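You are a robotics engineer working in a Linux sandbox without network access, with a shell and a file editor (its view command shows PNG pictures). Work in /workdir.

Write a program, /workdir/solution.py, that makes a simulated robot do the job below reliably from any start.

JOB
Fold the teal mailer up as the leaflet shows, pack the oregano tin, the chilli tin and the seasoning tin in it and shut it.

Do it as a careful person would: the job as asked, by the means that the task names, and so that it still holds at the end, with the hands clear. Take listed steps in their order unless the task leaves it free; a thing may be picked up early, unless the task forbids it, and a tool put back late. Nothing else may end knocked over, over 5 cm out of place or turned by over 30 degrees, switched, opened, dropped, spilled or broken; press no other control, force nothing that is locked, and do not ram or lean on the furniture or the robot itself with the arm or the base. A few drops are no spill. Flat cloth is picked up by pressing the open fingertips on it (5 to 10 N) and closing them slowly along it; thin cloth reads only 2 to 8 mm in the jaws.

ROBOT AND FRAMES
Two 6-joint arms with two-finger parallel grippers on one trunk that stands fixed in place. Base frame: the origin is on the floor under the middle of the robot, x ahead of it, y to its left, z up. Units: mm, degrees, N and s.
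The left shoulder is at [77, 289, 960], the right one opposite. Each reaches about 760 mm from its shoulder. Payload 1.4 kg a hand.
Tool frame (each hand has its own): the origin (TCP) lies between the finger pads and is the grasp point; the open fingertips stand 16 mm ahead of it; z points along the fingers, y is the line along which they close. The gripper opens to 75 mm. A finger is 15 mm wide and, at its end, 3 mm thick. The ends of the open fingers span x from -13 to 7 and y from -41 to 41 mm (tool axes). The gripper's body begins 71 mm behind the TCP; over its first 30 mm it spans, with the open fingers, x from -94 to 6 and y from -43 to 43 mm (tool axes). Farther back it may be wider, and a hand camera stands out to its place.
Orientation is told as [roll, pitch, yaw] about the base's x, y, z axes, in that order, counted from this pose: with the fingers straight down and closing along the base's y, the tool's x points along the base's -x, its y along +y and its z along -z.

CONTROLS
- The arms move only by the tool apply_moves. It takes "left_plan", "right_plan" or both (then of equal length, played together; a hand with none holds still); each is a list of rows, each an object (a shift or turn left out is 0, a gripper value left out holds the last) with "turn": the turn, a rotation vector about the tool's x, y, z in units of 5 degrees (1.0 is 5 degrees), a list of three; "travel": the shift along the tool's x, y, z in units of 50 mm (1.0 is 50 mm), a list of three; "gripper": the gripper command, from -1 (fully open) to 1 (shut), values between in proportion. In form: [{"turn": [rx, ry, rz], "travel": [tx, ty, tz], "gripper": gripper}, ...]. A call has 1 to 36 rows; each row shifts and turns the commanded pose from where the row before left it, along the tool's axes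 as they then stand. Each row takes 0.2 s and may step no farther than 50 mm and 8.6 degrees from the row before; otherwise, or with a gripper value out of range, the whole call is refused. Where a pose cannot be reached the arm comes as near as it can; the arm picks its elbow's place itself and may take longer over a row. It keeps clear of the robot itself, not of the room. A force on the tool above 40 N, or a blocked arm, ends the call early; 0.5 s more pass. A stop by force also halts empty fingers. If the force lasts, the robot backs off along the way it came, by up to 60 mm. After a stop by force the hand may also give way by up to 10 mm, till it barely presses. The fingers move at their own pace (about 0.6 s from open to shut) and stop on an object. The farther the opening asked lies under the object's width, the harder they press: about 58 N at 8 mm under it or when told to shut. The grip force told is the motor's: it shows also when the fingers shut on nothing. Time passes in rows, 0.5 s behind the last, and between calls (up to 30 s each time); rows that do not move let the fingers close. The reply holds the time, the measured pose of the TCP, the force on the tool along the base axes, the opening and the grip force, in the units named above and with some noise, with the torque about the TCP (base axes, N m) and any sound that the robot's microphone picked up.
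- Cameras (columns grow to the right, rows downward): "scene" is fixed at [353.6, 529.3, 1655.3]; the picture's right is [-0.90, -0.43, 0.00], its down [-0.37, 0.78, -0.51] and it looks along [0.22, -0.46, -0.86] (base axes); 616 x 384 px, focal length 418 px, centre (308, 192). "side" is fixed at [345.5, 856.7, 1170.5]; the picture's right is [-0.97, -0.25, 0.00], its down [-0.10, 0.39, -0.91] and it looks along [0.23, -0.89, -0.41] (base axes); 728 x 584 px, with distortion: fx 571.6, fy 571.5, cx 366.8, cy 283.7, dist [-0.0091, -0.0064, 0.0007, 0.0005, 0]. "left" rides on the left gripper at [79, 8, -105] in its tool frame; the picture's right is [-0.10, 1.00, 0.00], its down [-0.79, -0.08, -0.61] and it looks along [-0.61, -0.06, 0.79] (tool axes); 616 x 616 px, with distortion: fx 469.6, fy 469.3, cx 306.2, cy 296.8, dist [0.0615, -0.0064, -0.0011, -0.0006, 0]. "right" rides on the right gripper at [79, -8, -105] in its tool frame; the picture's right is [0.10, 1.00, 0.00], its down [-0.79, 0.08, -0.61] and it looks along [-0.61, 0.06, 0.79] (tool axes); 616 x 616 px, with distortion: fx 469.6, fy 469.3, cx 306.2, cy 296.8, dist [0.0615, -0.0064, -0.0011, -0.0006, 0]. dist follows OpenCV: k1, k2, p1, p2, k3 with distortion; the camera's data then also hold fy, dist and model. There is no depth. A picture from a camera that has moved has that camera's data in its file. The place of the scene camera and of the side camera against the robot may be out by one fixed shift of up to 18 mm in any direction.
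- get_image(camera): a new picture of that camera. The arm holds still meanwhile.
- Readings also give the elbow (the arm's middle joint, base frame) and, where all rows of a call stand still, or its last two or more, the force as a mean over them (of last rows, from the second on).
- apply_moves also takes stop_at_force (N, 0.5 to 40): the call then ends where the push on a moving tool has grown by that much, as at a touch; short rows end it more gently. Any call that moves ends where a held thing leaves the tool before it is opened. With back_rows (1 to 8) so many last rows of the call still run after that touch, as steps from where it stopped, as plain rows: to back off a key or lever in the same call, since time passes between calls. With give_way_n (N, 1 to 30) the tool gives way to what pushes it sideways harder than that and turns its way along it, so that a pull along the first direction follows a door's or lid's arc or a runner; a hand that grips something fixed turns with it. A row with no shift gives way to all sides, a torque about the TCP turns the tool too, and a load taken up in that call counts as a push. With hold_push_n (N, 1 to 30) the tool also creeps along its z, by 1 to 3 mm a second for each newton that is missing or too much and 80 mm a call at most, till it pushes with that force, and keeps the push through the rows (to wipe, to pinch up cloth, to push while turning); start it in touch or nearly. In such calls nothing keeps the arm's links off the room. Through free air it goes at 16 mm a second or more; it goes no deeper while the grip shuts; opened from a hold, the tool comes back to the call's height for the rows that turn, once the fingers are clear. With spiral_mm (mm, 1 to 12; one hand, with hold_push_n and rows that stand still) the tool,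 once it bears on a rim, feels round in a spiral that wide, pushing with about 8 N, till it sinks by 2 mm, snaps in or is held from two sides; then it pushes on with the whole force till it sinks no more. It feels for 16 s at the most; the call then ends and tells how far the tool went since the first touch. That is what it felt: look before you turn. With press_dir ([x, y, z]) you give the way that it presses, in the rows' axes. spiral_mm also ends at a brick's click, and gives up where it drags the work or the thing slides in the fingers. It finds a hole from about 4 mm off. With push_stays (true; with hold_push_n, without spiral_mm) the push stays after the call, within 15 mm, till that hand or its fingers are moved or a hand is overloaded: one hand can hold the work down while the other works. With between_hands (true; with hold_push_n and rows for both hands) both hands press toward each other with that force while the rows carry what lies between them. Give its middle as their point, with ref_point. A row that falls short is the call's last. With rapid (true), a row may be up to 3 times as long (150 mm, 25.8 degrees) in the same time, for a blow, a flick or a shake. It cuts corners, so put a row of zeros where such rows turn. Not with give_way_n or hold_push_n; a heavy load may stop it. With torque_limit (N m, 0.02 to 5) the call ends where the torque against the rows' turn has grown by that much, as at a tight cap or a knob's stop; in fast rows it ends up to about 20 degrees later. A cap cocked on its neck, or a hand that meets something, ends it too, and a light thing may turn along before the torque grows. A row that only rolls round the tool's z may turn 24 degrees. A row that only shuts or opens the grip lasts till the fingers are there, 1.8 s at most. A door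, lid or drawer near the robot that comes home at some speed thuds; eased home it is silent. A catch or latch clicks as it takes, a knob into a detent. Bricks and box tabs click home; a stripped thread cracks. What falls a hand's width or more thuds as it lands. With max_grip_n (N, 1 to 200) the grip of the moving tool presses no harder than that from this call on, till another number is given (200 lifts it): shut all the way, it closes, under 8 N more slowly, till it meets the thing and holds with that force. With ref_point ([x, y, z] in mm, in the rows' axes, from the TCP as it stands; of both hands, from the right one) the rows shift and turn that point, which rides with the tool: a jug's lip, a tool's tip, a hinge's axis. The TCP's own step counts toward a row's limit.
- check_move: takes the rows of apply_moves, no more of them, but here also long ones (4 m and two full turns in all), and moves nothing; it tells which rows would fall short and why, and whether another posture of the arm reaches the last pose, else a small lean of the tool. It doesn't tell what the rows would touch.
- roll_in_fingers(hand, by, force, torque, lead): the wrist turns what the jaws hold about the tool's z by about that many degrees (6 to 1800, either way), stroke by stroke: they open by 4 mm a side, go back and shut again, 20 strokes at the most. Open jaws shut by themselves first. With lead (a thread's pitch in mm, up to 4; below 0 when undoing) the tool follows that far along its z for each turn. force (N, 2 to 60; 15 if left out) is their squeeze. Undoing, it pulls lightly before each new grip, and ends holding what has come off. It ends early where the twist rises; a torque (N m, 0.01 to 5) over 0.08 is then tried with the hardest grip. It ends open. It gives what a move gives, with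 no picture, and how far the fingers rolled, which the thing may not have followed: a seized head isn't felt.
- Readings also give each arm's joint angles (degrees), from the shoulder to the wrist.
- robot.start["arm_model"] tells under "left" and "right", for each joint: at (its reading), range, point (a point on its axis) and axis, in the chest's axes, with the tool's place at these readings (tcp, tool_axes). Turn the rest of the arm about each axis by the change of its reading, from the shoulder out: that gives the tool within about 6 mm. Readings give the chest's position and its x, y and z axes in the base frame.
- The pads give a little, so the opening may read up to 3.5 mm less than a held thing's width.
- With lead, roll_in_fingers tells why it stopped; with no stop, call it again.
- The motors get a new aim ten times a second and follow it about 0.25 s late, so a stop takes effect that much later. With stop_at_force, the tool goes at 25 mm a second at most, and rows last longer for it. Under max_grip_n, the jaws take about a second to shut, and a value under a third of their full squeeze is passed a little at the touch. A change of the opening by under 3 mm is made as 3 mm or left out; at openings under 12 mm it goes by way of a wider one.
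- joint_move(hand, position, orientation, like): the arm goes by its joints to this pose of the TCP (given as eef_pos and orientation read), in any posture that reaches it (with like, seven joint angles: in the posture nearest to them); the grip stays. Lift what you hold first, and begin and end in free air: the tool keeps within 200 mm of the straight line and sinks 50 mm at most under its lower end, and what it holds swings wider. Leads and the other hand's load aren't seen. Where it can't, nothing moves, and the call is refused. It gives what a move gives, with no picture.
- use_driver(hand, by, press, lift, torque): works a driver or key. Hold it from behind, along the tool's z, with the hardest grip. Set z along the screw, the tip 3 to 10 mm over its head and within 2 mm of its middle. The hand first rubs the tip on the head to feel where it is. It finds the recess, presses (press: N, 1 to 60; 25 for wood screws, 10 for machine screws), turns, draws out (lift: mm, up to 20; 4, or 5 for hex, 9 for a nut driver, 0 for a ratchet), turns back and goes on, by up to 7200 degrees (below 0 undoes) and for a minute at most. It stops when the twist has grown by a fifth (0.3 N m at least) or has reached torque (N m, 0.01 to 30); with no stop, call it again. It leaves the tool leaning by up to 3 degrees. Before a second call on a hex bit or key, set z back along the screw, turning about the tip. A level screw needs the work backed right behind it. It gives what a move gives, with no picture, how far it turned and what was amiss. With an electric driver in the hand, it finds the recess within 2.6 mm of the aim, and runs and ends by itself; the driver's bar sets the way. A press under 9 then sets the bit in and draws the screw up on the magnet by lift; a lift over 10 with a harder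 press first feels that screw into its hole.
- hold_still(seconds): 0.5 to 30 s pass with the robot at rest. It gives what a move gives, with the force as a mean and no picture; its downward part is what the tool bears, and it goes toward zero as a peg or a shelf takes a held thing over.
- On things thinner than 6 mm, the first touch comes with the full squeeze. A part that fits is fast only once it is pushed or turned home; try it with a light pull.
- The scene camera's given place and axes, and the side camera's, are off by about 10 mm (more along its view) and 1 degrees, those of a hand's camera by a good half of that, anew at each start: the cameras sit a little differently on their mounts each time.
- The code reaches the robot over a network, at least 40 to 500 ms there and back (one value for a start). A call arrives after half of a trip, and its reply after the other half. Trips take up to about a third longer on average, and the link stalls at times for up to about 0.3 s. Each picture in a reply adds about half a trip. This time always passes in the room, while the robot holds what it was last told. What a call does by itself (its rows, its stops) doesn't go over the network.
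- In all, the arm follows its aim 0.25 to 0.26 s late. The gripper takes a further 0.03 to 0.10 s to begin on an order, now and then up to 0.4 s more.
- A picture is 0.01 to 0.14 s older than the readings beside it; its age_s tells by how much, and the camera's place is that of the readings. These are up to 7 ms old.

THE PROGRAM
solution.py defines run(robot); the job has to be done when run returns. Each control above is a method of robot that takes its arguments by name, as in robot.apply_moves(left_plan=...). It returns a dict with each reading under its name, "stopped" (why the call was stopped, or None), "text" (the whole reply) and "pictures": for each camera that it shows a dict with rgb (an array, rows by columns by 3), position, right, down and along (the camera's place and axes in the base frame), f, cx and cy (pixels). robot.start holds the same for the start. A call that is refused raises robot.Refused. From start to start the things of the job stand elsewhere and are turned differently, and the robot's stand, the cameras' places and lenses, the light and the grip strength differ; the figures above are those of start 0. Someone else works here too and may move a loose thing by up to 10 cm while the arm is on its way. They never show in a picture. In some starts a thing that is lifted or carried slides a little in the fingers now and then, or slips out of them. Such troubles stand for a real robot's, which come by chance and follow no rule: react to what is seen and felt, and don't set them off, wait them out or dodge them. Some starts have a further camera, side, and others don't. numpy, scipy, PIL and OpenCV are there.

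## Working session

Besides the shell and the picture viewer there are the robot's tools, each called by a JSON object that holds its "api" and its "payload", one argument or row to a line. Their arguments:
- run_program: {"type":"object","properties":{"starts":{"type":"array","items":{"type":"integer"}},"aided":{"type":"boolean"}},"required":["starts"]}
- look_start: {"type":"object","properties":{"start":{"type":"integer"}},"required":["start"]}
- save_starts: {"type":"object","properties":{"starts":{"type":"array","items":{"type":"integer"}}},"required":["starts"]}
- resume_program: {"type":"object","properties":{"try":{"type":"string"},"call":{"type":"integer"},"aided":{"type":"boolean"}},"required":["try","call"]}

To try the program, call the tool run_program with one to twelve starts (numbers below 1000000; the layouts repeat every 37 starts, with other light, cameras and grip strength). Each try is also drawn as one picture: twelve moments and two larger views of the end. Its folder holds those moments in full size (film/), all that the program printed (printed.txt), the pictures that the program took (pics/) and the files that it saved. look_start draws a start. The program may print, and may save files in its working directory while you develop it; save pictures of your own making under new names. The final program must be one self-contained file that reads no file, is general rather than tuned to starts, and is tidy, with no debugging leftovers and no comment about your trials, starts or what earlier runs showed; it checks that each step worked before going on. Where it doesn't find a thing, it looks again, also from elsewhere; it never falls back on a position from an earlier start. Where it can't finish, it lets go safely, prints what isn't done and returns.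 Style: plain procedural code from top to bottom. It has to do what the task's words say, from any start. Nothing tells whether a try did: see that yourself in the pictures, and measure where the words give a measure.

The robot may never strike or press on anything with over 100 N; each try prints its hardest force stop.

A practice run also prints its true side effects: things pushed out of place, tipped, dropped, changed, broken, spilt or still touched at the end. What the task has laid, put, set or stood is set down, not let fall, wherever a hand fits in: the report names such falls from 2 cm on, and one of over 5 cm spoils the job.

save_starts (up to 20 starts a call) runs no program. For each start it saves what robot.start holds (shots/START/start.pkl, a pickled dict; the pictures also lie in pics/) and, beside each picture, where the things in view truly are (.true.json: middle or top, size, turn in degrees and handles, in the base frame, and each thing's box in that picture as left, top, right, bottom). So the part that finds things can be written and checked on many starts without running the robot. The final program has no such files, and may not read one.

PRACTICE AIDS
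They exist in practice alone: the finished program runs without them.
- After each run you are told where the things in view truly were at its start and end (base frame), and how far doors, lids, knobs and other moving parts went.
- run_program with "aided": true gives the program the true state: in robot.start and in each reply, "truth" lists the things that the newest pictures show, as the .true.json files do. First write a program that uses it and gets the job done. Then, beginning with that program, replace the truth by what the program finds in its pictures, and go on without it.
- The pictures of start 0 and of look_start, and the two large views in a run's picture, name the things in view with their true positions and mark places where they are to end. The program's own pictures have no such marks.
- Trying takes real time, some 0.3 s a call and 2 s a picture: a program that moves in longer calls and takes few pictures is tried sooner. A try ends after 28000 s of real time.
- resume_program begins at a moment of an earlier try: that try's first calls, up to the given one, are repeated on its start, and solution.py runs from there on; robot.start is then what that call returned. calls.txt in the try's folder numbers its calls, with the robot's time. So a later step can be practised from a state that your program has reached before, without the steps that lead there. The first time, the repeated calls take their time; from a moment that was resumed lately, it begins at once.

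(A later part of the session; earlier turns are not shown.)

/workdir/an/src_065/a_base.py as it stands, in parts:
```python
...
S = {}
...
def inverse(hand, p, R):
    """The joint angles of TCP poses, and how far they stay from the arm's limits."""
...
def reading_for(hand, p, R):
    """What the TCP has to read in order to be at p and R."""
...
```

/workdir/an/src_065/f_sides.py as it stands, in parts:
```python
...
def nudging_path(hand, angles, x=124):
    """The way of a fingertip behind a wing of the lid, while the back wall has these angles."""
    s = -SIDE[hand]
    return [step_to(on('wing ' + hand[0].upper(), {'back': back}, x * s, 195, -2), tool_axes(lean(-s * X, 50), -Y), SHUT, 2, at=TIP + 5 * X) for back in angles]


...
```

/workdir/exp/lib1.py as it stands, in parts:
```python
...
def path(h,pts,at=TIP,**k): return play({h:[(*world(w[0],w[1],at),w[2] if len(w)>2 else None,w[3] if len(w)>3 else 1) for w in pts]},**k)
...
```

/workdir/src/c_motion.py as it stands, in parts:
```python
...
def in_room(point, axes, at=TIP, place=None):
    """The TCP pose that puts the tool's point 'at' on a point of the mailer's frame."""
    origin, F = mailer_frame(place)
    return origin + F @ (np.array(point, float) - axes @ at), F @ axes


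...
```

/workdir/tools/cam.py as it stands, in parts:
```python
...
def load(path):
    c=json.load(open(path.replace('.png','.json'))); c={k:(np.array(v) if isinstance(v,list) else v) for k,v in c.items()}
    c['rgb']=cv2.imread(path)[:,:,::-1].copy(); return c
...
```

```bash
cd /workdir; cat src/x_debug.py; cat src/a_base.py | sed -n 1,172p
```

```text
import pickle, os, json
np.set_printoptions(precision=1, suppress=True, linewidth=220)
_LOG = open('log.txt', 'w')
DBG = {'n': 0, 'T': {}, 'pic': 0}
def LOG(*a): print(*a, file=_LOG, flush=True)
SHORT = {'front wall': 'front', 'back wall': 'back', 'lid': 'lid', 'tuck flap': 'tuck'}
for _w, _c in (('right', 'R'), ('left', 'L')):
    SHORT.update({_w + ' front ear': 'fe' + _c, _w + ' back ear': 'be' + _c, _w + ' outer wall': 'out' + _c, _w + ' wall top': 'top' + _c,
                  _w + ' inner wall': 'in' + _c, _w + ' lid wing': 'w' + _c, _w + ' wing': 'w' + _c})
def truth_line():
    T = DBG['T']; m = T.get('')
    if m is None: return ''
    return 'M%s y%.0f t%.0f ' % (np.int32(m['centre']), m['yaw'], m['tilt']) + ' '.join('%s%s%.0f' % (n, '=' if t['n'] == DBG['n'] else '~', t['now']) for n, t in sorted(T.items()) if 'now' in t and abs(t['now']) > 1.5)
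class Spy:
    def __init__(self, robot):
        self.r = robot; self.start = robot.start; self.Refused = robot.Refused; self.note(robot.start)
    def note(self, r):
        for t in r.get('truth', []):
            n = t['name'].replace('teal mailer', '').strip(); DBG['T'][SHORT.get(n, n)] = dict(t, n=DBG['n'])
    def __getattr__(self, name):
        def call(**k):
            with open('trace.pkl', 'ab') as f: pickle.dump((DBG['n'], {a: b for a, b in S.items() if a in ('aim', 'place', 'angles', 'holder', 'rest', 'tins')}), f)
            t = __import__('time').time(); r = getattr(self.r, name)(**k); DBG['wait'] = DBG.get('wait', 0) + __import__('time').time() - t
            DBG['n'] += 1; self.note(r)
            if name == 'apply_moves' and 'place' in S and not DBG.get('quiet'):
                F = mailer_frame()[1]; out = []; old = S['reply']; S['reply'] = r
                for h in HANDS:
                    if h + '_plan' in k: out.append('%s%s F%s w%.1f g%.0f' % (h[0].upper(), tip_now(h, DBG.get('at', TIP))[0], (F.T @ A(*r[h + '_force'])).round(0), r[h + '_width'], r[h + '_grasp_force']))
                S['reply'] = old
                bad = ' '.join(l for l in r['text'].split('\n') if 'reach' in l or 'stopped' in l or 'sound' in l or 'heard' in l or 'click' in l)
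                LOG('#%d t%.0f' % (DBG['n'], r['time']), *out, '|', truth_line(), bad[:200])
            elif 'heard' in r['text']: LOG('#%d' % DBG['n'], name, [l for l in r['text'].split('\n') if 'heard' in l])
            return r
        return call
def overlay(view, fit=None, k=0, text=''):
    pic, eye, axes, _ = view
    im = np.ascontiguousarray(pic['rgb'][:, :, ::-1]).copy()
    place, angles = (fit['place'], fit['angles']) if fit else (S['place'], S['angles'])
    if fit: eye, axes = fit['cameras'][k]
    o, F = mailer_frame(place)
    e = visible_edges(pic, F.T @ (eye - o), F.T @ axes, angles); off, found, hidden = find_edges(pic, e, 3)
    for uv, of, f, hd in zip(e['uv'], off, found, hidden):
        cv2.circle(im, tuple(np.int32(uv * 16)), 22, (0, 255, 0) if f and abs(of) < 1.5 else (255, 128, 0) if hd else (0, 0, 255), -1, cv2.LINE_AA, 4)
    cv2.putText(im, text, (4, im.shape[0] - 8), 0, .55, (0, 0, 0), 3); cv2.putText(im, text, (4, im.shape[0] - 8), 0, .55, (255, 255, 255), 1)
    return im
def save_state(tag):
    pickle.dump({k: v for k, v in S.items() if k not in ('robot', 'reply')}, open('state_%s.pkl' % tag, 'wb')); LOG('STATE', tag, 'call', DBG['n'])
def load_state(robot, path, n=0):
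    DBG['n'] = n; begin(Spy(robot)); S.update(pickle.load(open(path, 'rb')))
    if 'pose' in vars(robot): robot.pose = dict(S['aim']); DBG['follow'] = 1
def load_at(robot, run, n):
    import glob
    folder = glob.glob('/workdir/runs/%s*' % run)[0]
    load_state(robot, max(glob.glob(folder + '/state_*.pkl'), key=os.path.getmtime), n)
    f = open(folder + '/trace.pkl', 'rb')
    while True:
        k, small = pickle.load(f)
        if k == n: break
    S.pop('holder', 0), S.pop('rest', 0), S.update(small); save_state('loaded')
def show(*cams):
    if not DBG.get('show'): return
    for c in cams: S['robot'].get_image(camera=c)
    LOG('#%d pic' % DBG['n'], cams, truth_line())
def SEEN(views, fit, *more):
    pickle.dump({'views': [({k: a for k, a in v[0].items() if k not in ('teal', 'light', 'card', 'robot', 'rgb')}, *v[1:]) for v in views], 'jpgs': [cv2.imencode('.jpg', v[0]['rgb'][..., ::-1], [1, 97, cv2.IMWRITE_JPEG_SAMPLING_FACTOR, cv2.IMWRITE_JPEG_SAMPLING_FACTOR_444])[1] for v in views], 'place': S['place'], 'more': more,
                 'truth': {n: t['now'] for n, t in DBG['T'].items() if 'now' in t}, 'by': [f.function for f in __import__('inspect').stack()[2:6]], 'fit': fit}, open('look_%03d.pkl' % DBG['n'], 'wb'))
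    for k, v in enumerate(views):
        cv2.imwrite('fit_%03d_%d.jpg' % (DBG['n'], k), overlay(v, fit, k, '#%d %d/%d' % (DBG['n'], fit['good'], fit['seen'])))
    o, F = mailer_frame()
    LOG('#%d look %d/%d m%d' % (DBG['n'], fit['good'], fit['seen'], fit.get('mismatch', 0)), np.r_[(F.T @ A(*(fit['place'] - S['place'])[:2], 0))[:2], fit['place'][2] - S['place'][2]], 'sd', fit['place doubt'],
        ' '.join('%s=%.0f(%.1f)' % (n, fit['angles'][n], d) for n, d in fit['doubt'].items()), '|', truth_line())
def regauge():
    shift = np.mean([S['error'][h][18:20] for h in HANDS], 0)
    for h in HANDS: S['error'][h][18:20] -= shift
    S['place'][:2] -= shift
def refind(cams):
    views = [snap(c) for c in cams]
    _, x, y, yaw = match_blank(views, S['place'][:2], 60, S['place'][2] + np.arange(-30, 31, 2), 4.)
    fit = fit_mailer(views, A(x, y, yaw), S['angles']); SEEN(views, fit); S['place'] = fit['place']
def truth_room(tray, leaflet, edge):
    n = int(2 * GRID[1] / CELL) + 1; free = np.ones((n, n), np.uint8)
    P = lambda xy: np.int32((xy - GRID[0] + GRID[1]) / CELL)
    cv2.fillPoly(free, [P(placed(A(*tray), np.array([[60, 125], [60, -125], [-60, -125], [-60, 125.]])))], 0)
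    free[:, P(A(leaflet, 0))[0]:] = 0; free[P(A(0, 560))[1]:] = 0
    set_room(free == 0, CELLS[..., 0] > leaflet); S['edge'] = edge
def overview(hand='left'):
    c = placed(S['place'], A(0, 50)[None])[0]
    out = unit(np.r_[c - shoulder(hand)[:2], 0]); R = tool_axes(lean(out, 25), -out)
    fly(hand, np.r_[c, TABLE + 190], R, SHUT); refind([hand])
def truth_angles():
    names = {'fe': 'front ear ', 'be': 'back ear ', 'out': 'outer ', 'top': 'top ', 'in': 'inner ', 'w': 'wing '}
    for n, t in DBG['T'].items():
        if 'now' in t: S['angles'][n if n in PANELS else names[n[:-1]] + n[-1]] = t['now']
def DRAW(views):
    layers = []
    for own in views.values():
        for pic, eye, axes, _ in own:
            im = top_view(pic, eye, axes, pic['rgb'][..., ::-1], *GRID, CELL, TABLE); ok = top_view(pic, eye, axes, 1 - pic['robot'], *GRID, CELL, TABLE) > .99
            im[~ok] = np.nan; layers.append(im)
    import warnings; warnings.simplefilter('ignore')
    im = np.nan_to_num(np.nanmedian(layers, 0)); im[S['room'][0] < 0] = im[S['room'][0] < 0] * .6 + A(0, 0, 100); im[S['room'][1] < 0] = im[S['room'][1] < 0] * .6 + A(100, 0, 0)
    im[:, abs(CELLS[0, :, 0] - S['edge']) < 2] = (0, 255, 0); cv2.imwrite('map.png', np.uint8(im[::-1]))
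NAMES = 'bearings layout back front sideR sideL pack wingR wingL tuck shut'.split()
RESUMES = {}
def RESUME(robot):
    DBG['t'] = __import__('time').time()
    if robot.start['time'] < 5:
        begin(Spy(robot)); return 0
    load_at(robot, RESUMES['run'], RESUMES['call']); return NAMES.index(RESUMES['step'])
def STEP_DONE(k):
    import time
    LOG('OK %s #%d %.0fs wait %.0f cpu %.0f' % (NAMES[k], DBG['n'], time.time() - DBG['t'], DBG.get('wait', 0), time.process_time())); save_state(NAMES[k]); DBG['t'] = time.time()
def SHOW_TRUTH():
    if DBG['T']: print(truth_line())
def SPOIL(path):
    if DBG.get('spoil') and int(abs(S['robot'].start['left_eef_pos'][0])) % 5 < DBG.pop('spoil') and len(path) > 1:
        LOG('SPOILT'); return [{**closing_path([(70, 118, 0)])[0], 'grip': OPEN}]
    return path
"""Folds a roll-end mailer from its flat blank, packs three tins into it and shuts it.

Lengths are in mm and angles in degrees.  The mailer's frame has its origin on the table under the middle of the
floor, X to the right side wall and Y to the lid.
"""
import cv2
import numpy as np
from scipy.ndimage import map_coordinates
from scipy.optimize import least_squares
from scipy.spatial import cKDTree

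HANDS = ('left', 'right')
SIDE = {'left': 1, 'right': -1}
OTHER = {'left': 'right', 'right': 'left'}
OPEN, SHUT = -1., 1.
S = {}


class GiveUp(Exception):
    """A step did not work and cannot be repeated."""


# ---------------------------------------------------------------- geometry

def A(*values):
    return np.array(values, float)


X, Y, Z = np.eye(3)


def unit(v):
    return np.array(v, float) / np.linalg.norm(v, axis=-1, keepdims=True)


def sin(angle):
    return np.sin(np.radians(angle))


def cos(angle):
    return np.cos(np.radians(angle))


def atan(y, x):
    return np.degrees(np.arctan2(y, x))


def wrap(angle):
    return (angle + 180) % 360 - 180


def turn(vector):
    """The rotation matrix of a rotation vector."""
    return cv2.Rodrigues(np.radians(np.array(vector, float)))[0]


def turn_of(R):
    """The rotation vector of a rotation matrix."""
    axis = A(R[2, 1] - R[1, 2], R[0, 2] - R[2, 0], R[1, 0] - R[0, 1]) / 2
    size = np.linalg.norm(axis)
    return axis / max(size, 1e-12) * atan(size, (np.trace(R) - 1) / 2)


def Rx(angle):
    return turn([angle, 0, 0])


def Ry(angle):
    return turn([0, angle, 0])


def Rz(angle):
    return turn([0, 0, angle])


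def tool_axes(fingers, camera):
    """The tool's axes with the fingers pointing one way and the camera as far as can be toward another."""
    z = unit(fingers)
    x = unit(camera - z * (camera * z).sum(-1, keepdims=True))
    return np.stack([x, np.cross(z, x), z], -1)


def lean(toward, angle):
    """Straight down, tipped by an angle toward a level direction."""
    return -Z * cos(angle) + unit(toward) * sin(angle)


# ---------------------------------------------------------------- the arms

JOINT_RANGE = np.array([[-148, 173], [-88, 118], [2, 175], [-88, 88], [2, 178], [-118, 118]], float)
FLANGE = np.array([[0., 0, 1], [0, 1, 0], [-1, 0, 0]])
WRIST_TO_TCP = A(44, 0, 166.3)
TIP = A(.5, 0, 16)
STIFFNESS = A(80, 80, 80, 12, 15, 15)
MASSES = A(1.4, 1., .45, .4, .7)
# What may be off in an arm: its joints' zeros, gains and sag, its foot's shift and tilt, its camera's shift and tilt.
ERROR_MEAN = np.r_[np.zeros(12), 0, .04, .08, .5, .5, .1, np.zeros(12)]
ERROR_SIZE = np.r_[.4, .6, .6, 3, 2, 2, [.012] * 6, .01, .05, .1, .4, .6, .2, 25, 25, 15, .6, .8, 4, 9, 7, 9, .7, .7, .7]


def shoulder(hand):
    return A(60, 300 * SIDE[hand], 960)


def forward(hand, q):
    """The TCP's pose at these joint angles, and a point and the axis of each joint."""
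    s = SIDE[hand]
    R = Rz(-s * q[0])
    points = [shoulder(hand), shoulder(hand) + 20 * R[:, 0]]
    for angle, link in ((q[1], (0, 0, 264)), (q[2] - 90, (245, 0, 60)), (q[3], (74, 0, 0))):
        R = R @ Ry(angle)
        points.append(points[-1] + R @ link)
    T = R @ Rz(s * (q[4] - 90)) @ Rx(-s * q[5]) @ FLANGE
    axes = [-s * Z, R[:, 1], R[:, 1], R[:, 1], s * R[:, 2], -s * T[:, 2]]
    return points[-1] + T @ WRIST_TO_TCP, T, np.array(points + points[-1:]), np.array(axes)


def inverse(hand, p, R):
    """The joint angles of TCP poses, and how far they stay from the arm's limits."""
    s = SIDE[hand]
    w, U = p - R @ WRIST_TO_TCP - shoulder(hand), R @ FLANGE.T
    pan = atan(w[..., 1], w[..., 0])
    ahead = cos(pan) * U[..., 0, 0] + sin(pan) * U[..., 1, 0]
    across = cos(pan)[..., None] * U[..., 1, :] - sin(pan)[..., None] * U[..., 0, :]
    acos = lambda c: np.degrees(np.arccos(np.clip(c, -1, 1)))
    yaw, pitch, roll = 90 - acos(across[..., 0]), atan(-U[..., 2, 0], ahead), atan(-across[..., 2], across[..., 1])
    out, up = np.hypot(w[..., 0], w[..., 1]) - 20 - 74 * cos(pitch), w[..., 2] + 74 * sin(pitch)
    upper, fore, span = 264., np.hypot(245, 60), np.hypot(out, up)
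    lift = atan(out, up) - acos((upper ** 2 + span ** 2 - fore ** 2) / (2 * upper * span))
    elbow = acos((span ** 2 - upper ** 2 - fore ** 2) / (2 * upper * fore)) + atan(60, 245)
    q = np.stack([-s * pan, lift, elbow, pitch - lift - elbow + 90, 90 + s * yaw, -s * roll], -1)
    low, high = JOINT_RANGE.T + S['error'][hand][:6]
    return q, np.minimum(np.minimum(q - low, high - q).min(-1), (upper + fore - span) / 2)


def posture(hand, p, R):
    """The joint angles of a TCP pose and the torques that gravity puts on the joints there."""
    q = inverse(hand, p, R)[0]
    _, T, points, axes = forward(hand, q)
    centres = np.array([(points[1] + points[2]) / 2, (points[2] + points[3]) / 2, points[3], points[4], points[4] + T @ (5, 0, 60)])
    moments = [MASSES[k:] @ (centres[k:] - point) for k, point in zip((0, 0, 1, 2, 4, 4), points)]
    return q, np.cross(axes, moments)[:, 2] * 9.81e-3


def erring_pose(hand, q, torques, error):
    """Where an arm with these errors truly holds its TCP."""
    p, R = forward(hand, q + error[:6] + error[6:12] * (q - (30, 30, 100, 30, 90, 0)) - error[12:18] * torques)[:2]
    tilt = turn(error[21:24])
    return shoulder(hand) + error[18:21] + tilt @ (p - shoulder(hand)), tilt @ R


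def true_pose(hand, p, R):
    """Where the TCP truly is when it reads p and R."""
    q, torques = posture(hand, p, R)
    p0, R0 = forward(hand, q)[:2]
    p1, R1 = erring_pose(hand, q, torques, S['error'][hand])
    return p + p1 - p0, R1 @ R0.T @ R


def reading_for(hand, p, R):
    """What the TCP has to read in order to be at p and R."""
    aim, axes = p, R
    for _ in range(3):
        got, got_axes = true_pose(hand, aim, axes)
        aim, axes = aim + p - got, R @ got_axes.T @ axes
    return aim, axes


def reading(hand, reply=None):
    reply = reply or S['reply']
    roll, pitch, yaw = reply[hand + '_orientation']
    return A(*reply[hand + '_eef_pos']), Rz(yaw) @ Ry(pitch) @ Rx(roll) @ np.diag([-1., 1, -1])
```

```bash
cd /workdir; grep -h '^#256 \|^#263 \|^#293 ' runs/066_start33/log.txt | cut -c200-; grep -h 'out of reach' runs/066_start*/log.txt | sed 's/.*\(left\|right\) hand out of reach/\1/' | sed 's/row [0-9]*//g; s/[0-9.]* mm//g' | cut -c1-170 | sort | uniq -c | sort -rn | head -20; for r in runs/06[456]_start*; do echo $r $(grep -c 'out of reach' $r/log.txt); done
```

```text
ut of reach, approached as far as the arm can: row 3 (row 3: the arm can't take that pose from this posture; short by 5.0 mm and 0.0 degrees)
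ut of reach, approached as far as the arm can: row 3 (row 3: the arm can't take that pose from this posture; short by 10.0 mm and 0.0 degrees)
27 right hand out of reach, approached as far as the arm can: row 3 (row 3: the arm can't take that pose from this posture; short by 8.0 mm and 0.0 degrees)
     33 right, approached as far as the arm can:  (: the arm would meet the robot's body; short by  and 4.0 degrees)
      8 right, approached as far as the arm can:  (: joint 4 at its end (1 is at the shoulder); short by  and 0.0 degrees)
      5 right, approached as far as the arm can:  (: the arm would meet the robot's body; short by  and 0.0 degrees)
      5 right, approached as far as the arm can:  (: the arm can't take that pose from this posture; short by  and 0.0 degrees)
      3 right, approached as far as the arm can:  (: joint 4 at its end (1 is at the shoulder); short by  and 5.0 degrees)
      2 right, approached as far as the arm can:  (: the arm would meet the robot's body; short by  and 1.0 degrees)
      2 right, approached as far as the arm can:  (: the arm is stretched; short by  and 1.0 degrees)
      1 right, approached as far as the arm can:  (: the arm would meet the robot's body; short by  and 3.0 degrees)
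      1 right, approached as far as the arm can:  (: the arm would meet the robot's body; short by  and 2.0 degrees)
      1 right, approached as far as the arm can:  (: the arm would meet the other arm; short by  and 1.0 degrees)
      1 right, approached as far as the arm can:  (: joint 6 at its end (1 is at the shoulder); short by  and 5.0 degrees)
      1 right, approached as far as the arm can:  (: joint 6 at its end (1 is at the shoulder); short by  and 2.0 degrees)
      1 right, approached as far as the arm can:  (: joint 6 at its end (1 is at the shoulder); short by  and 1.0 degrees)
      1 right, approached as far as the arm can:  (: joint 4 at its end (1 is at the shoulder); short by  and 4.0 degrees)
      1 left, approached as far as the arm can:  (: joint 4 at its end (1 is at the shoulder); short by  and 1.0 degrees)
      1 left, approached as far as the arm can:  (: joint 4 at its end (1 is at the shoulder); short by  and 0.0 degrees)
runs/064_start10 2
runs/064_start11 1
runs/064_start13 14
runs/064_start14 3
runs/064_start15 0
runs/064_start16 0
runs/064_start17 1
runs/064_start18 0
runs/064_start19 0
runs/064_start20 15
runs/065_start18 3
runs/065_start21 21
runs/065_start22 0
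runs/065_start23 0
runs/065_start24 11
runs/065_start25 0
runs/065_start26 1
runs/065_start27 1
runs/065_start28 0
runs/065_start29 6
runs/065_start30 4
runs/065_start4 2
runs/066_start1 6
runs/066_start10 5
runs/066_start23 12
runs/066_start31 0
runs/066_start32 0
runs/066_start33 5
runs/066_start34 36
runs/066_start35 0
runs/066_start36 0
runs/066_start7 3
```

```bash
cd /workdir; cat tools/env.py; grep -H "can't take that pose" runs/0[56]*_start*/log.txt | cut -c1-140; cat > /tmp/t5.py <<'E'
exec(open('/workdir/tools/env.py').read())
import pickle
def at(run,n):
    import glob,os
    S.update(pickle.load(open(max(glob.glob('/workdir/runs/%s/state_*.pkl'%run),key=os.path.getmtime),'rb')))
    f=open('/workdir/runs/%s/trace.pkl'%run,'rb')
    while True:
        k,s=pickle.load(f)
        if k==n: break
    S.update(s)
at('066_start33',255)
print(S['error']['right'][:12])
for w in nudging_path('right',[52],175)+nudging_path('right',(52,66,90,105)):
    p,R=in_room(w['point'],w['axes'],w['at'])
    print(p,inverse('right',p,R),inverse('right',*reading_for('right',p,R))[0])
E
python3 /tmp/t5.py
```

```text
import runpy,os,numpy as np
os.makedirs('/tmp/mock',exist_ok=True); os.chdir('/tmp/mock')
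G=runpy.run_path('/workdir/solution.py'); G=G['run'].__globals__
globals().update(G)
runs/062_start0/log.txt:#51 t107 R[114.  106.  141.1] F[ 3. -3. -1.] w0.0 | M[430 158 741] y-112 t0  right hand out of reach, approached as 
runs/062_start0/log.txt:#52 t108 R[122.1 106.1 136.5] F[ 2. -0. -0.] w0.0 | M[430 158 741] y-112 t0  right hand out of reach, approached as 
runs/062_start0/log.txt:#53 t109 R[128.5 104.5 135.2] F[ 0. -1.  0.] w0.0 | M[430 158 741] y-112 t0  right hand out of reach, approached as 
runs/062_start0/log.txt:#55 t111 R[129.  101.3 130.1] F[-3.  1. -1.] w0.0 | M[430 158 741] y-112 t0  right hand out of reach, approached as 
runs/062_start0/log.txt:#56 t112 R[126.9  98.1 132. ] F[-3.  1. -1.] w0.0 | M[430 158 741] y-112 t0  right hand out of reach, approached as 
runs/062_start0/log.txt:#57 t113 R[125.7  96.2 129.5] F[-2.  1.  0.] w0.0 | M[430 158 741] y-112 t0  right hand out of reach, approached as 
runs/063_start2/log.txt:#75 t159 L[136.8 151.2  58.2] F[-2. -1.  2.] w0.0 | M[377 174 741] y-46 t0  left hand out of reach, approached as fa
runs/063_start2/log.txt:#76 t160 L[136.6 152.   59.2] F[0. 0. 0.] w0.0 | M[377 174 741] y-46 t0  left hand out of reach, approached as far a
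runs/063_start2/log.txt:#77 t162 L[137.3 151.9  58.1] F[ 0.  0. -0.] w0.0 | M[377 174 741] y-46 t0  left hand out of reach, approached as fa
runs/063_start2/log.txt:#82 t182 L[233.7   1.3  26.8] F[ 4. -1. -2.] w0.0 | M[386 245 742] y-8 t0  left hand out of reach, approached as far
runs/064_start11/log.txt:#80 t193 L[217.   61.4  36.4] F[ 6. -0. -3.] w0.0 | M[382 149 742] y-26 t0  left hand out of reach, approached as f
runs/066_start33/log.txt:#256 t579 L[-61.5 -58.7  37.1] F[ 3.  0. 11.] w2.7 g53 R[129.6 157.5  98.7] F[ 1. -4.  0.] w0.0 g41 | M[409 131 742
runs/066_start33/log.txt:#263 t595 L[-62.4 -59.8  37.1] F[ 1.  0. 12.] w2.7 g53 R[133.4 157.1  96.5] F[ 0. -1. -1.] w0.0 g40 | M[409 131 742
runs/066_start33/log.txt:#293 t644 L[-61.4 -60.7  36.9] F[ 0. -2. 12.] w2.7 g53 R[133.7 160.6  98.2] F[ 2. -1.  1.] w0.0 g38 | M[409 130 742
runs/066_start33/log.txt:#772 t1518 L[-62.3 -59.9  35.6] F[-1.  3. 12.] w2.7 g54 R[158.7 114.  132. ] F[ 2. -3.  0.] w0.0 g37 | M[414 153 74
runs/066_start33/log.txt:#871 t1693 L[-62.5 -61.3  34.9] F[ 1. -1. 10.] w2.7 g53 R[136.  114.1 128.9] F[ 2. -2.  1.] w0.0 g40 | M[415 157 74
[ 0.   0.2  0.1 -4.  -0.3  1.1 -0.  -0.  -0.  -0.  -0.  -0. ]
[554.4 -64.5 847. ] (array([11.2, 68.1, 43.4, 50.3, 42.6, 24. ]), np.float64(8.585302661781043)) [10.6 75.1 29.3 61.2 42.3 22.7]
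[558.6 -13.7 847. ] (array([16.3, 73.5, 33.2, 50.1, 44.4, 30.9]), np.float64(3.6886061635430565)) [15.6 83.1 13.8 63.8 44.1 29.5]
[532.8 -11.6 867.3] (array([17.3, 61.3, 52.6, 41.9, 44.8, 32.2]), np.float64(14.71045784001916)) [16.6 66.  43.4 50.3 44.4 30.8]
[479.9  -7.2 885.8] (array([19.7, 46.2, 76.9, 30.7, 45.8, 35.3]), np.float64(38.14814813866977)) [18.9 49.1 71.6 37.  45.4 33.7]
[444.7  -4.3 885.6] (array([21.6, 39.1, 89.7, 23.3, 46.6, 37.6]), np.float64(44.924018836801764)) [20.7 41.6 85.4 29.2 46.1 35.9]
```

```bash
cd /workdir; for r in runs/06[456]_start*; do echo "$(basename $r) rolls R $(sed -n '/===== sideR/,/===== sideL/p' $r/log.txt | grep -c 'make_way.*roll_side') L $(sed -n '/===== sideL/,/===== pack/p' $r/log.txt | grep -c 'make_way.*roll_side') nudges $(grep -c 'make_way.*right_back' $r/log.txt) pushes $(grep -c '^push' $r/log.txt) prise $(grep -c '^prise' $r/log.txt) | $(grep '^goal' $r/log.txt | head -1) | last $(grep '^at ' $r/log.txt | tail -1) | $(grep -c FAILED $r/log.txt) $(grep '^OK' $r/log.txt | tail -1 | cut -d' ' -f2,3)"; done
```

```text
064_start10 rolls R 1 L 1 nudges 2 pushes 4 prise 3 | goal [410. 240.   3.] best 5.0 edge 235.0 | last at [407.  241.9  -2.1] 2.8 | 1 sideL #406
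064_start11 rolls R 1 L 1 nudges 2 pushes 4 prise 2 | goal [395. 120. -11.] best 19.0 edge 235.0 | last at [404.1 120.9 -10.5] 19.0 | 1 tuck #593
064_start13 rolls R 1 L 1 nudges 2 pushes 11 prise 2 | goal [410. 120. -11.] best 19.0 edge 200.0 | last at [422.4 118.3  -9.3] 19.0 | 1 pack #501
064_start14 rolls R 1 L 1 nudges 2 pushes 4 prise 3 | goal [410. 105. -18.] best 10.0 edge 185.0 | last at [421.1 106.6 -19.6] -0.6 | 1 tuck #591
064_start15 rolls R 0 L 0 nudges 2 pushes 5 prise 3 | goal [395. 105. -11.] best 19.0 edge 235.0 | last at [389.2  98.8 -12.6] 10.0 | 1 earsR #243
064_start16 rolls R 1 L 1 nudges 2 pushes 6 prise 3 | goal [395. 105. -11.] best 19.0 edge 240.0 | last at [401.9 100.4 -14.9] 17.6 | 1 tuck #628
064_start17 rolls R 1 L 1 nudges 2 pushes 4 prise 3 | goal [395. 135. -11.] best 19.0 edge 175.0 | last at [391.8 140.7 -14. ] -10.0 | 1 tuck #650
064_start18 rolls R 0 L 0 nudges 0 pushes 0 prise 0 |  | last  | 1 
064_start19 rolls R 1 L 1 nudges 2 pushes 6 prise 3 | goal [410. 120. -11.] best 19.0 edge 185.0 | last at [394.8 130.7 -15.5] 12.9 | 1 tuck #602
064_start20 rolls R 1 L 1 nudges 1 pushes 6 prise 3 | goal [380. 150. -11.] best 14.7 edge 190.0 | last at [387.3 156.9 -12.7] 12.2 | 1 tuck #608
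065_start18 rolls R 1 L 1 nudges 3 pushes 4 prise 3 | goal [380. 225.  -4.] best 7.0 edge 185.0 | last at [375.2 232.4  -4.6] 6.7 | 0 shut #685
065_start21 rolls R 1 L 1 nudges 1 pushes 7 prise 3 | goal [410. 210.  -4.] best 12.9 edge 135.0 | last at [400.9 212.3  -3.6] 5.0 | 4 tuck #613
065_start22 rolls R 1 L 1 nudges 2 pushes 6 prise 3 | goal [455.  60. -11.] best 19.0 edge 285.0 | last at [450.3  60.2 -18. ] 9.6 | 0 shut #638
065_start23 rolls R 0 L 0 nudges 0 pushes 1 prise 0 | goal [395. 135. -11.] best 19.0 edge 205.0 | last at [397.8 130.8 172.7] -169.3 | 0 bearings #72
065_start24 rolls R 1 L 1 nudges 2 pushes 3 prise 3 | goal [395.  90. -11.] best 19.0 edge 240.0 | last at [403.   93.8 -12.9] 19.0 | 4 tuck #584
065_start25 rolls R 1 L 1 nudges 2 pushes 3 prise 3 | goal [395. 150. -11.] best 19.0 edge 230.0 | last at [412.1 140.1 -13.1] 13.8 | 0 shut #646
065_start26 rolls R 1 L 1 nudges 1 pushes 5 prise 4 | goal [395. 210.  -4.] best 10.0 edge 145.0 | last at [386.  206.9  -6.1] 8.1 | 0 shut #703
065_start27 rolls R 1 L 1 nudges 2 pushes 5 prise 3 | goal [395.  75.  -4.] best 15.0 edge 140.0 | last at [393.   68.3 -16.4] 10.2 | 0 shut #684
065_start28 rolls R 1 L 1 nudges 1 pushes 4 prise 3 | goal [425. 180.  -4.] best 19.0 edge 240.0 | last at [439.1 189.7  -4.3] 14.5 | 0 shut #632
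065_start29 rolls R 1 L 1 nudges 3 pushes 1 prise 3 | goal [395. 180. -11.] best 5.0 edge 230.0 | last at [400.3 194.2 -11.8] -10.0 | 0 shut #735
065_start30 rolls R 1 L 1 nudges 2 pushes 4 prise 3 | goal [440. 180.   3.] best 17.4 edge 250.0 | last at [446.8 176.3  -1. ] 15.0 | 0 shut #636
065_start4 rolls R 1 L 1 nudges 2 pushes 3 prise 2 | goal [410. 105. -11.] best 19.0 edge 295.0 | last at [414.   96.2 -16.2] 16.4 | 0 shut #620
066_start1 rolls R 0 L 0 nudges 0 pushes 1 prise 3 | goal [395. 135. -11.] best 19.0 edge 210.0 | last at [403.5  64.6 -24.2] -5.0 | 4 back #122
066_start10 rolls R 1 L 1 nudges 3 pushes 5 prise 3 | goal [395. 240.  -4.] best -5.0 edge 235.0 | last at [405.6 225.3  -5.3] -11.0 | 0 shut #659
066_start23 rolls R 0 L 0 nudges 0 pushes 18 prise 0 | goal [395. 135. -11.] best 19.0 edge 205.0 | last at [422.4 126.7 187.1] -165.0 | 4 layout #180
066_start31 rolls R 2 L 1 nudges 4 pushes 7 prise 3 | goal [410.  90. -11.] best 18.0 edge 130.0 | last at [412.3  83.2 -14.8] 5.0 | 0 shut #705
066_start32 rolls R 1 L 1 nudges 2 pushes 5 prise 3 | goal [395. 120. -11.] best 19.0 edge 315.0 | last at [407.  121.1 -14.2] 15.0 | 0 shut #650
066_start33 rolls R 20 L 0 nudges 27 pushes 4 prise 3 | goal [395. 120. -11.] best 19.0 edge 245.0 | last at [414.6 137.1  -2.6] 19.0 | 4 front #167
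066_start34 rolls R 0 L 0 nudges 0 pushes 5 prise 32 | goal [350. 165. -11.] best -0.3 edge 235.0 | last at [358.6 173.4  -9. ] -10.0 | 4 layout #135
066_start35 rolls R 1 L 1 nudges 2 pushes 2 prise 2 | goal [410. 165. -11.] best 10.2 edge 190.0 | last at [414.2 169.1  -9.5] 5.0 | 0 shut #639
066_start36 rolls R 1 L 1 nudges 2 pushes 3 prise 3 | goal [440. 120. -11.] best 19.0 edge 235.0 | last at [432.5  54.1 -14.7] 11.0 | 0 shut #711
066_start7 rolls R 1 L 1 nudges 1 pushes 7 prise 4 | goal [455. 150.  17.] best -5.0 edge 245.0 | last at [453.5 140.   14.5] -15.0 | 0 shut #643
```

```bash
cd /workdir; cat tools/plan.py | head -120; cat /tmp/t4.py 2>/dev/null
```

```text
"""usage: plan.py START... -- fast kinematic run of the stages after the layout, printing where make_way goes"""
import sys,pickle,collections,inspect as _i,io
from multiprocessing import Pool
exec(open('/workdir/tools/env.py').read().replace('globals().update(G)',''))
globals().update({k:v for k,v in G.items() if not k.startswith('__')})
from scipy.spatial.transform import Rotation as Rot
rooms=pickle.load(open('/workdir/an/rooms.pkl','rb')); L=pickle.load(open('/workdir/an/layouts.pkl','rb'))
def body(p,R):
    P=p+HAND_POINTS@R.T; return np.maximum(P[:,0]-168,800-P[:,2]).min()/2
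def one(s):
    out=[]; st=pickle.load(open(f'/workdir/shots/{s}/start.pkl','rb')); T=L[s]; cur=['']
    class Robot:
        class Refused(Exception): pass
        def __init__(self): self.start=st; self.pose={h:reading(h,st) for h in HANDS}; self.w={h:75. for h in HANDS}; self.n=0; self.tins={n:np.array(T[n]['centre'][:2]) for n in TINS}; self.held=None
        def reply(self):
            r={'stopped':None,'text':'','time':0,'pictures':{}}
            for h,(p,R) in self.pose.items():
                r[h+'_eef_pos']=p.tolist(); r[h+'_orientation']=Rot.from_matrix(R@np.diag([-1.,1,-1])).as_euler('xyz',degrees=True).tolist(); r[h+'_force']=[0,0,0]; r[h+'_width']=self.w[h]; r[h+'_grasp_force']=30*bool(self.held)
            return r
        def apply_moves(self,left_plan=None,right_plan=None,**k):
            self.n+=1; fs=[]; f=sys._getframe()
            while f: fs.append(f.f_code.co_name); f=f.f_back
            for h,plan in (('left',left_plan),('right',right_plan)):
                if not plan: continue
                p,R=self.pose[h]; worst=(99,)
                for i,row in enumerate(plan):
                    t=np.array(row['travel'])*50; v=np.array(row['turn'])*5; assert np.linalg.norm(t)<=50 and np.linalg.norm(v)<=8.6
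                    p=p+R@t; R=R@turn(v); q,m=inverse(h,p,R); worst=min(worst,(round(float(min(m,body(p,R)))),'body' if body(p,R)<m else q.round().tolist()),key=lambda a:a[0])
                    if 'gripper' in row:
                        self.w[h]=(1-row['gripper'])*37.5
                        if self.w[h]<1 and 'grip_wall' in fs: self.w[h]=9 if S['angles'].get('outer '+h[0].upper(),0)>80 else 2.5
                if worst[0]<0: out.append('   !! %s %s %s'%(h,worst,'<'.join(n for n in fs[1:6] if n not in('move','sweep'))))
                self.pose[h]=(p,R)
            p,R=true_pose('right',*self.pose['right']); pad=p+R@PAD
            for n,c in self.tins.items():
                if self.held==n or (np.linalg.norm(pad[:2]-c)<8 and pad[2]<770 and 'pack' in fs):
                    self.held=n if self.w['right']<50 else None
                    if self.held: self.w['right']=45; self.tins[n]=pad[:2]
            return dict(self.reply(),text='click'*('roll_side' in fs))
        def hold_still(self,seconds): return self.reply()
    r=Robot(); begin(r); S['error']={h:ERROR_MEAN*0 for h in HANDS}; cnt=collections.Counter()
    def look(hand,free={},guesses=({},),slack=0):
        fs=[]; f=sys._getframe()
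        while f: fs.append(f.f_code.co_name); f=f.f_back
        A_=S['angles']
        for n in free: A_.setdefault(n,0.)
        if 'prise' in fs: cnt['p']+=1; A_.update({'lid':5*cnt['p']-5.})
        elif 'tip_back' in fs: A_['floor']=10
        elif 'make_way' in fs: pass
        elif 'see_lid' in fs: A_.update(guesses[-1])
        elif 'shut_lid' in fs and 'tuck_in' not in fs and 'look_lid' not in fs: A_.update(guesses[-1])
        elif 'build_side' in fs:
            if any(n.startswith('outer') for n in guesses[-1]): A_.update(guesses[0] if len(guesses)==4 else guesses[-1])
            if 'back' in guesses[-1]: A_['back']=86
        return True
    def spot_tin(view,name,near,reach): S['tins'][name]=r.tins[name].copy(); return True
    def log(*a):
        if a[0] in('make_way','grasp') or (a[0]=='   fly' and float(a[4][5:])>2): out.append(' '.join(map(str,a)))
    nop=lambda *a,**k:None
    G.update(believe=look,snap=nop,spot_tin=spot_tin,LOG=log,show=nop,save_state=nop,truth_line=lambda:'',follow_holder=lambda:S.update(rest=reading(S['holder'][0])),given=lambda p:np.zeros(3),
             swing=lambda hand,path,most,shift=0:braced(hand,path))
    if os.environ.get('FAST'):
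        def fly(hand,p,R,grip=None):
            r.pose[hand]=S['aim'][hand]=p,R
            if grip is not None: r.w[hand]=(1-grip)*37.5
            S['reply']=r.reply(); return True
        def survey(hand,*a): G['park'](hand)
        G.update(fly=fly,survey=survey)
    def drawn(name,real=draw_tin):
        out.append('   !! draw '+name); r.tins[name]=r.tins[name]-25*unit(r.tins[name]-(60,-300)); real(name)
    G.update(draw_tin=drawn)
    edge,taken,tall=rooms[s]; set_room(taken,tall); S.update(edge=edge,tins={n:c.copy() for n,c in r.tins.items()})
    m=T['teal mailer']; S['place']=A(*m['centre'][:2],m['yaw']); sc=fitness(PLACES,wall_plans()); S['place']=PLACES[np.argmax(np.minimum(sc,24)-.015*apart(PLACES,S['place']))]
    out.append('#### %d edge %d start %s'%(s,edge,S['place'])); park('left',SHUT); park('right',SHUT)
    for name,(_,step) in list(zip(NAMES,STEPS))[2:]:
        out.append('= '+name)
        try: step()
        except GiveUp as e: out.append('FAILED %r'%e); break
    return '\n'.join(out)+'\ncalls %d'%r.n
if __name__=='__main__':
    with Pool(int(os.environ.get("J",min(2,len(sys.argv)-1)))) as p:
        for t in p.imap(one,list(map(int,sys.argv[1:]))): print(t,flush=True)
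exec(open('/workdir/tools/env.py').read())
import pickle
S.update(pickle.load(open('/workdir/runs/066_start34/state_bearings.pkl', 'rb')))
plans = wall_plans()
for place in ((350, 165, -11), (395, 135, -11), (395, 165, -11), (395, 195, -11), (395, 195, -25), (380, 195, -18), (380, 165, 3), (395, 165, 10), (395, 225, -18)):
    P = A(*place)[None]
    print(place, 'room %.0f' % room_for(P, card_points({}, 5))[0], *[h[0] + str([int(reach(h, P, [w])[0]) for w in plan]) for h, plan in plans.items()])
for place in ((358.6, 173.4, -9), (395, 195, -11)):
  S['place'] = A(*place)
  for w in plans['right']:
    p, R = in_room(w['point'], w['axes'], w['at']); pts = p + HAND_POINTS @ R.T
    print(w['point'], inverse('right', p, R), pts[np.maximum(pts[:, 0] - 168, 800 - pts[:, 2]).argmin()])
```

```bash
cd /workdir; cat tools/maps.py; python3 tools/maps.py 066_start1 066_start23 066_start34 066_start10 066_start7 065_start29; python3 /tmp/t4.py; python3 -c "
import pickle
L=pickle.load(open('an/layouts.pkl','rb'))
for s in sorted(L):
    m=L[s]['teal mailer']; t=[v for k,v in L[s].items() if 'tray' in k][0]; print(s,[round(c) for c in m['centre'][:2]],round(m['yaw']),'tray',[round(c) for c in t['centre'][:2]],round(t['yaw']),end=' | ' if s%3<2 else '\n')
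"
```

```text
"""usage: maps.py RUN... -- room maps"""
import cv2,numpy as np,pickle,sys
ims=[]
for r in sys.argv[1:]:
    d='/workdir/runs/%s/'%r; s=pickle.load(open(d+'state_bearings.pkl','rb')); m=cv2.imread(d+'map.png')
    m=cv2.resize(m,None,fx=2,fy=2)
    for k,c in ((0,(0,0,255)),(1,(255,0,0))):
        cs,_=cv2.findContours(cv2.resize(np.uint8(s['room'][k][::-1]<0),None,fx=2,fy=2),cv2.RETR_LIST,cv2.CHAIN_APPROX_NONE); cv2.drawContours(m,cs,-1,c,1)
    cv2.putText(m,r,(62,470),0,.5,(0,255,255),1); ims.append(m[40:,60:360])
while len(ims)>5 and len(ims)%5: ims.append(0*ims[0])
cv2.imwrite('/workdir/view/a.png',np.vstack([np.hstack(ims[i:i+5]) for i in range(0,len(ims),5)]))
(350, 165, -11) room 15 l[29, 28, 24, 11, 29, 15, 26, 14, 10, 20, 23, 12, 27, 30, 25] r[2, 0, 1, 5, 5, 10, 15]
(395, 135, -11) room -20 l[52, 51, 30, 21, 49, 18, 32, 37, 31, 42, 46, 26, 26, 37, 47] r[25, 22, 5, -24, -26, 32, 37]
(395, 165, -11) room 15 l[52, 51, 24, 13, 47, 11, 25, 37, 31, 42, 46, 25, 21, 32, 47] r[25, 22, -15, -31, -28, 32, 37]
(395, 195, -11) room 45 l[52, 51, 17, 5, 42, -20, 18, 37, 32, 42, 46, 17, 15, 27, 44] r[25, 22, -28, -7, -5, 32, 37]
(395, 195, -25) room 25 l[43, 51, -15, -20, 22, -50, -8, 28, 31, 49, 51, -10, -4, 11, 30] r[21, -4, 0, 7, 8, 18, 29]
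(380, 195, -18) room 35 l[53, 58, 7, -4, 34, -14, 9, 33, 31, 48, 41, 7, 8, 21, 39] r[15, 0, 3, 9, 9, 17, 25]
(380, 165, 3) room 35 l[8, 8, 8, 10, 8, -1, 16, 26, 13, 10, 35, -4, 26, 27, 29] r[26, 35, -53, -39, -35, 42, 41]
(395, 165, 10) room 40 l[-2, 0, -1, 3, -1, -6, 9, 33, 15, 6, 41, -6, 22, 26, 31] r[38, 14, -26, -10, -10, 45, 30]
(395, 225, -18) room 65 l[47, 57, -4, -14, 26, -45, 0, 30, 31, 50, 48, -3, 0, 14, 33] r[22, 8, 5, 17, 17, 25, 33]
[-30. -22.   2.] (array([ 55.5,  46.8, 103.9,  -7.7,  90.7,  69.1]), np.float64(52.60662544392541)) [184.6 111.7 804.4]
[ -30. -165.   30.] (array([ 32.7,  34.7, 136. , -29. ,  55.1,  54.2]), np.float64(39.28429274297082)) [184.4 -72.9 832.5]
[ -30. -150.    5.] (array([ 34.7,  41.6, 132.9, -34. ,  56.3,  56. ]), np.float64(42.31782429968416)) [186.8 -58.1 807.5]
[ -30. -108.    5.] (array([ 39.6,  44.5, 125.6, -31.8,  59.5,  60.4]), np.float64(49.67313518003593)) [193.3 -16.6 807.5]
[ -30.  -104.3   14.3] (array([ 39.5,  43.7, 126.3, -33.8,  58.5,  61.4]), np.float64(48.99720723589586)) [193.6 -15.1 813. ]
[-30.  -62.5  48.5] (array([ 45. ,  39.2, 113.1, -10.9,  65.6,  62.7]), np.float64(59.05016386507355)) [201.4  34.5 860.4]
[-30.  -20.   27.9] (array([49.5, 48. , 95.5,  3.5, 71.6, 64. ]), np.float64(57.71639959855669)) [209.7  86.4 852.1]
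[-30. -22.   2.] (array([53.9, 52.8, 91.3, -1. , 90.9, 69.4]), np.float64(52.304783673223824)) [218.9 139.4 804.4]
[ -30. -165.   30.] (array([ 33.6,  38.4, 127.5, -25.8,  56.9,  56.9]), np.float64(47.76378326120093)) [212.3 -45.1 832.5]
[ -30. -150.    5.] (array([ 35.3,  44.8, 124.2, -29.7,  58. ,  58.4]), np.float64(51.08229064107488)) [215.2 -30.4 807.5]
[ -30. -108.    5.] (array([ 39.5,  48.2, 116. , -26.8,  60.9,  62.1]), np.float64(59.29060868962097)) [223.2  10.8 807.5]
[ -30.  -104.3   14.3] (array([ 39.5,  47.5, 116.7, -28.8,  59.9,  63.1]), np.float64(57.99067999414504)) [223.5  12.4 813. ]
[-30.  -62.5  48.5] (array([ 44.3,  44.7, 102. ,  -5.8,  66.4,  63.8]), np.float64(57.93668404921591)) [233.1  61.7 860.4]
[-30.  -20.   27.9] (array([48.3, 54.8, 82. , 10.1, 72. , 64.7]), np.float64(44.36699520592185)) [243.1 113.3 852.1]Traceback (most recent call last):
  File "<string>", line 5, in <module>
    m=L[s]['teal mailer']; t=[v for k,v in L[s].items() if 'tray' in k][0]; print(s,[round(c) for c in m['centre'][:2]],round(m['yaw']),'tray',[round(c) for c in t['centre'][:2]],round(t['yaw']),end=' | ' if s%3<2 else '\n')
                             ~~~~~~~~~~~~~~~~~~~~~~~~~~~~~~~~~~~~~~~~~~^^^
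IndexError: list index out of range
```

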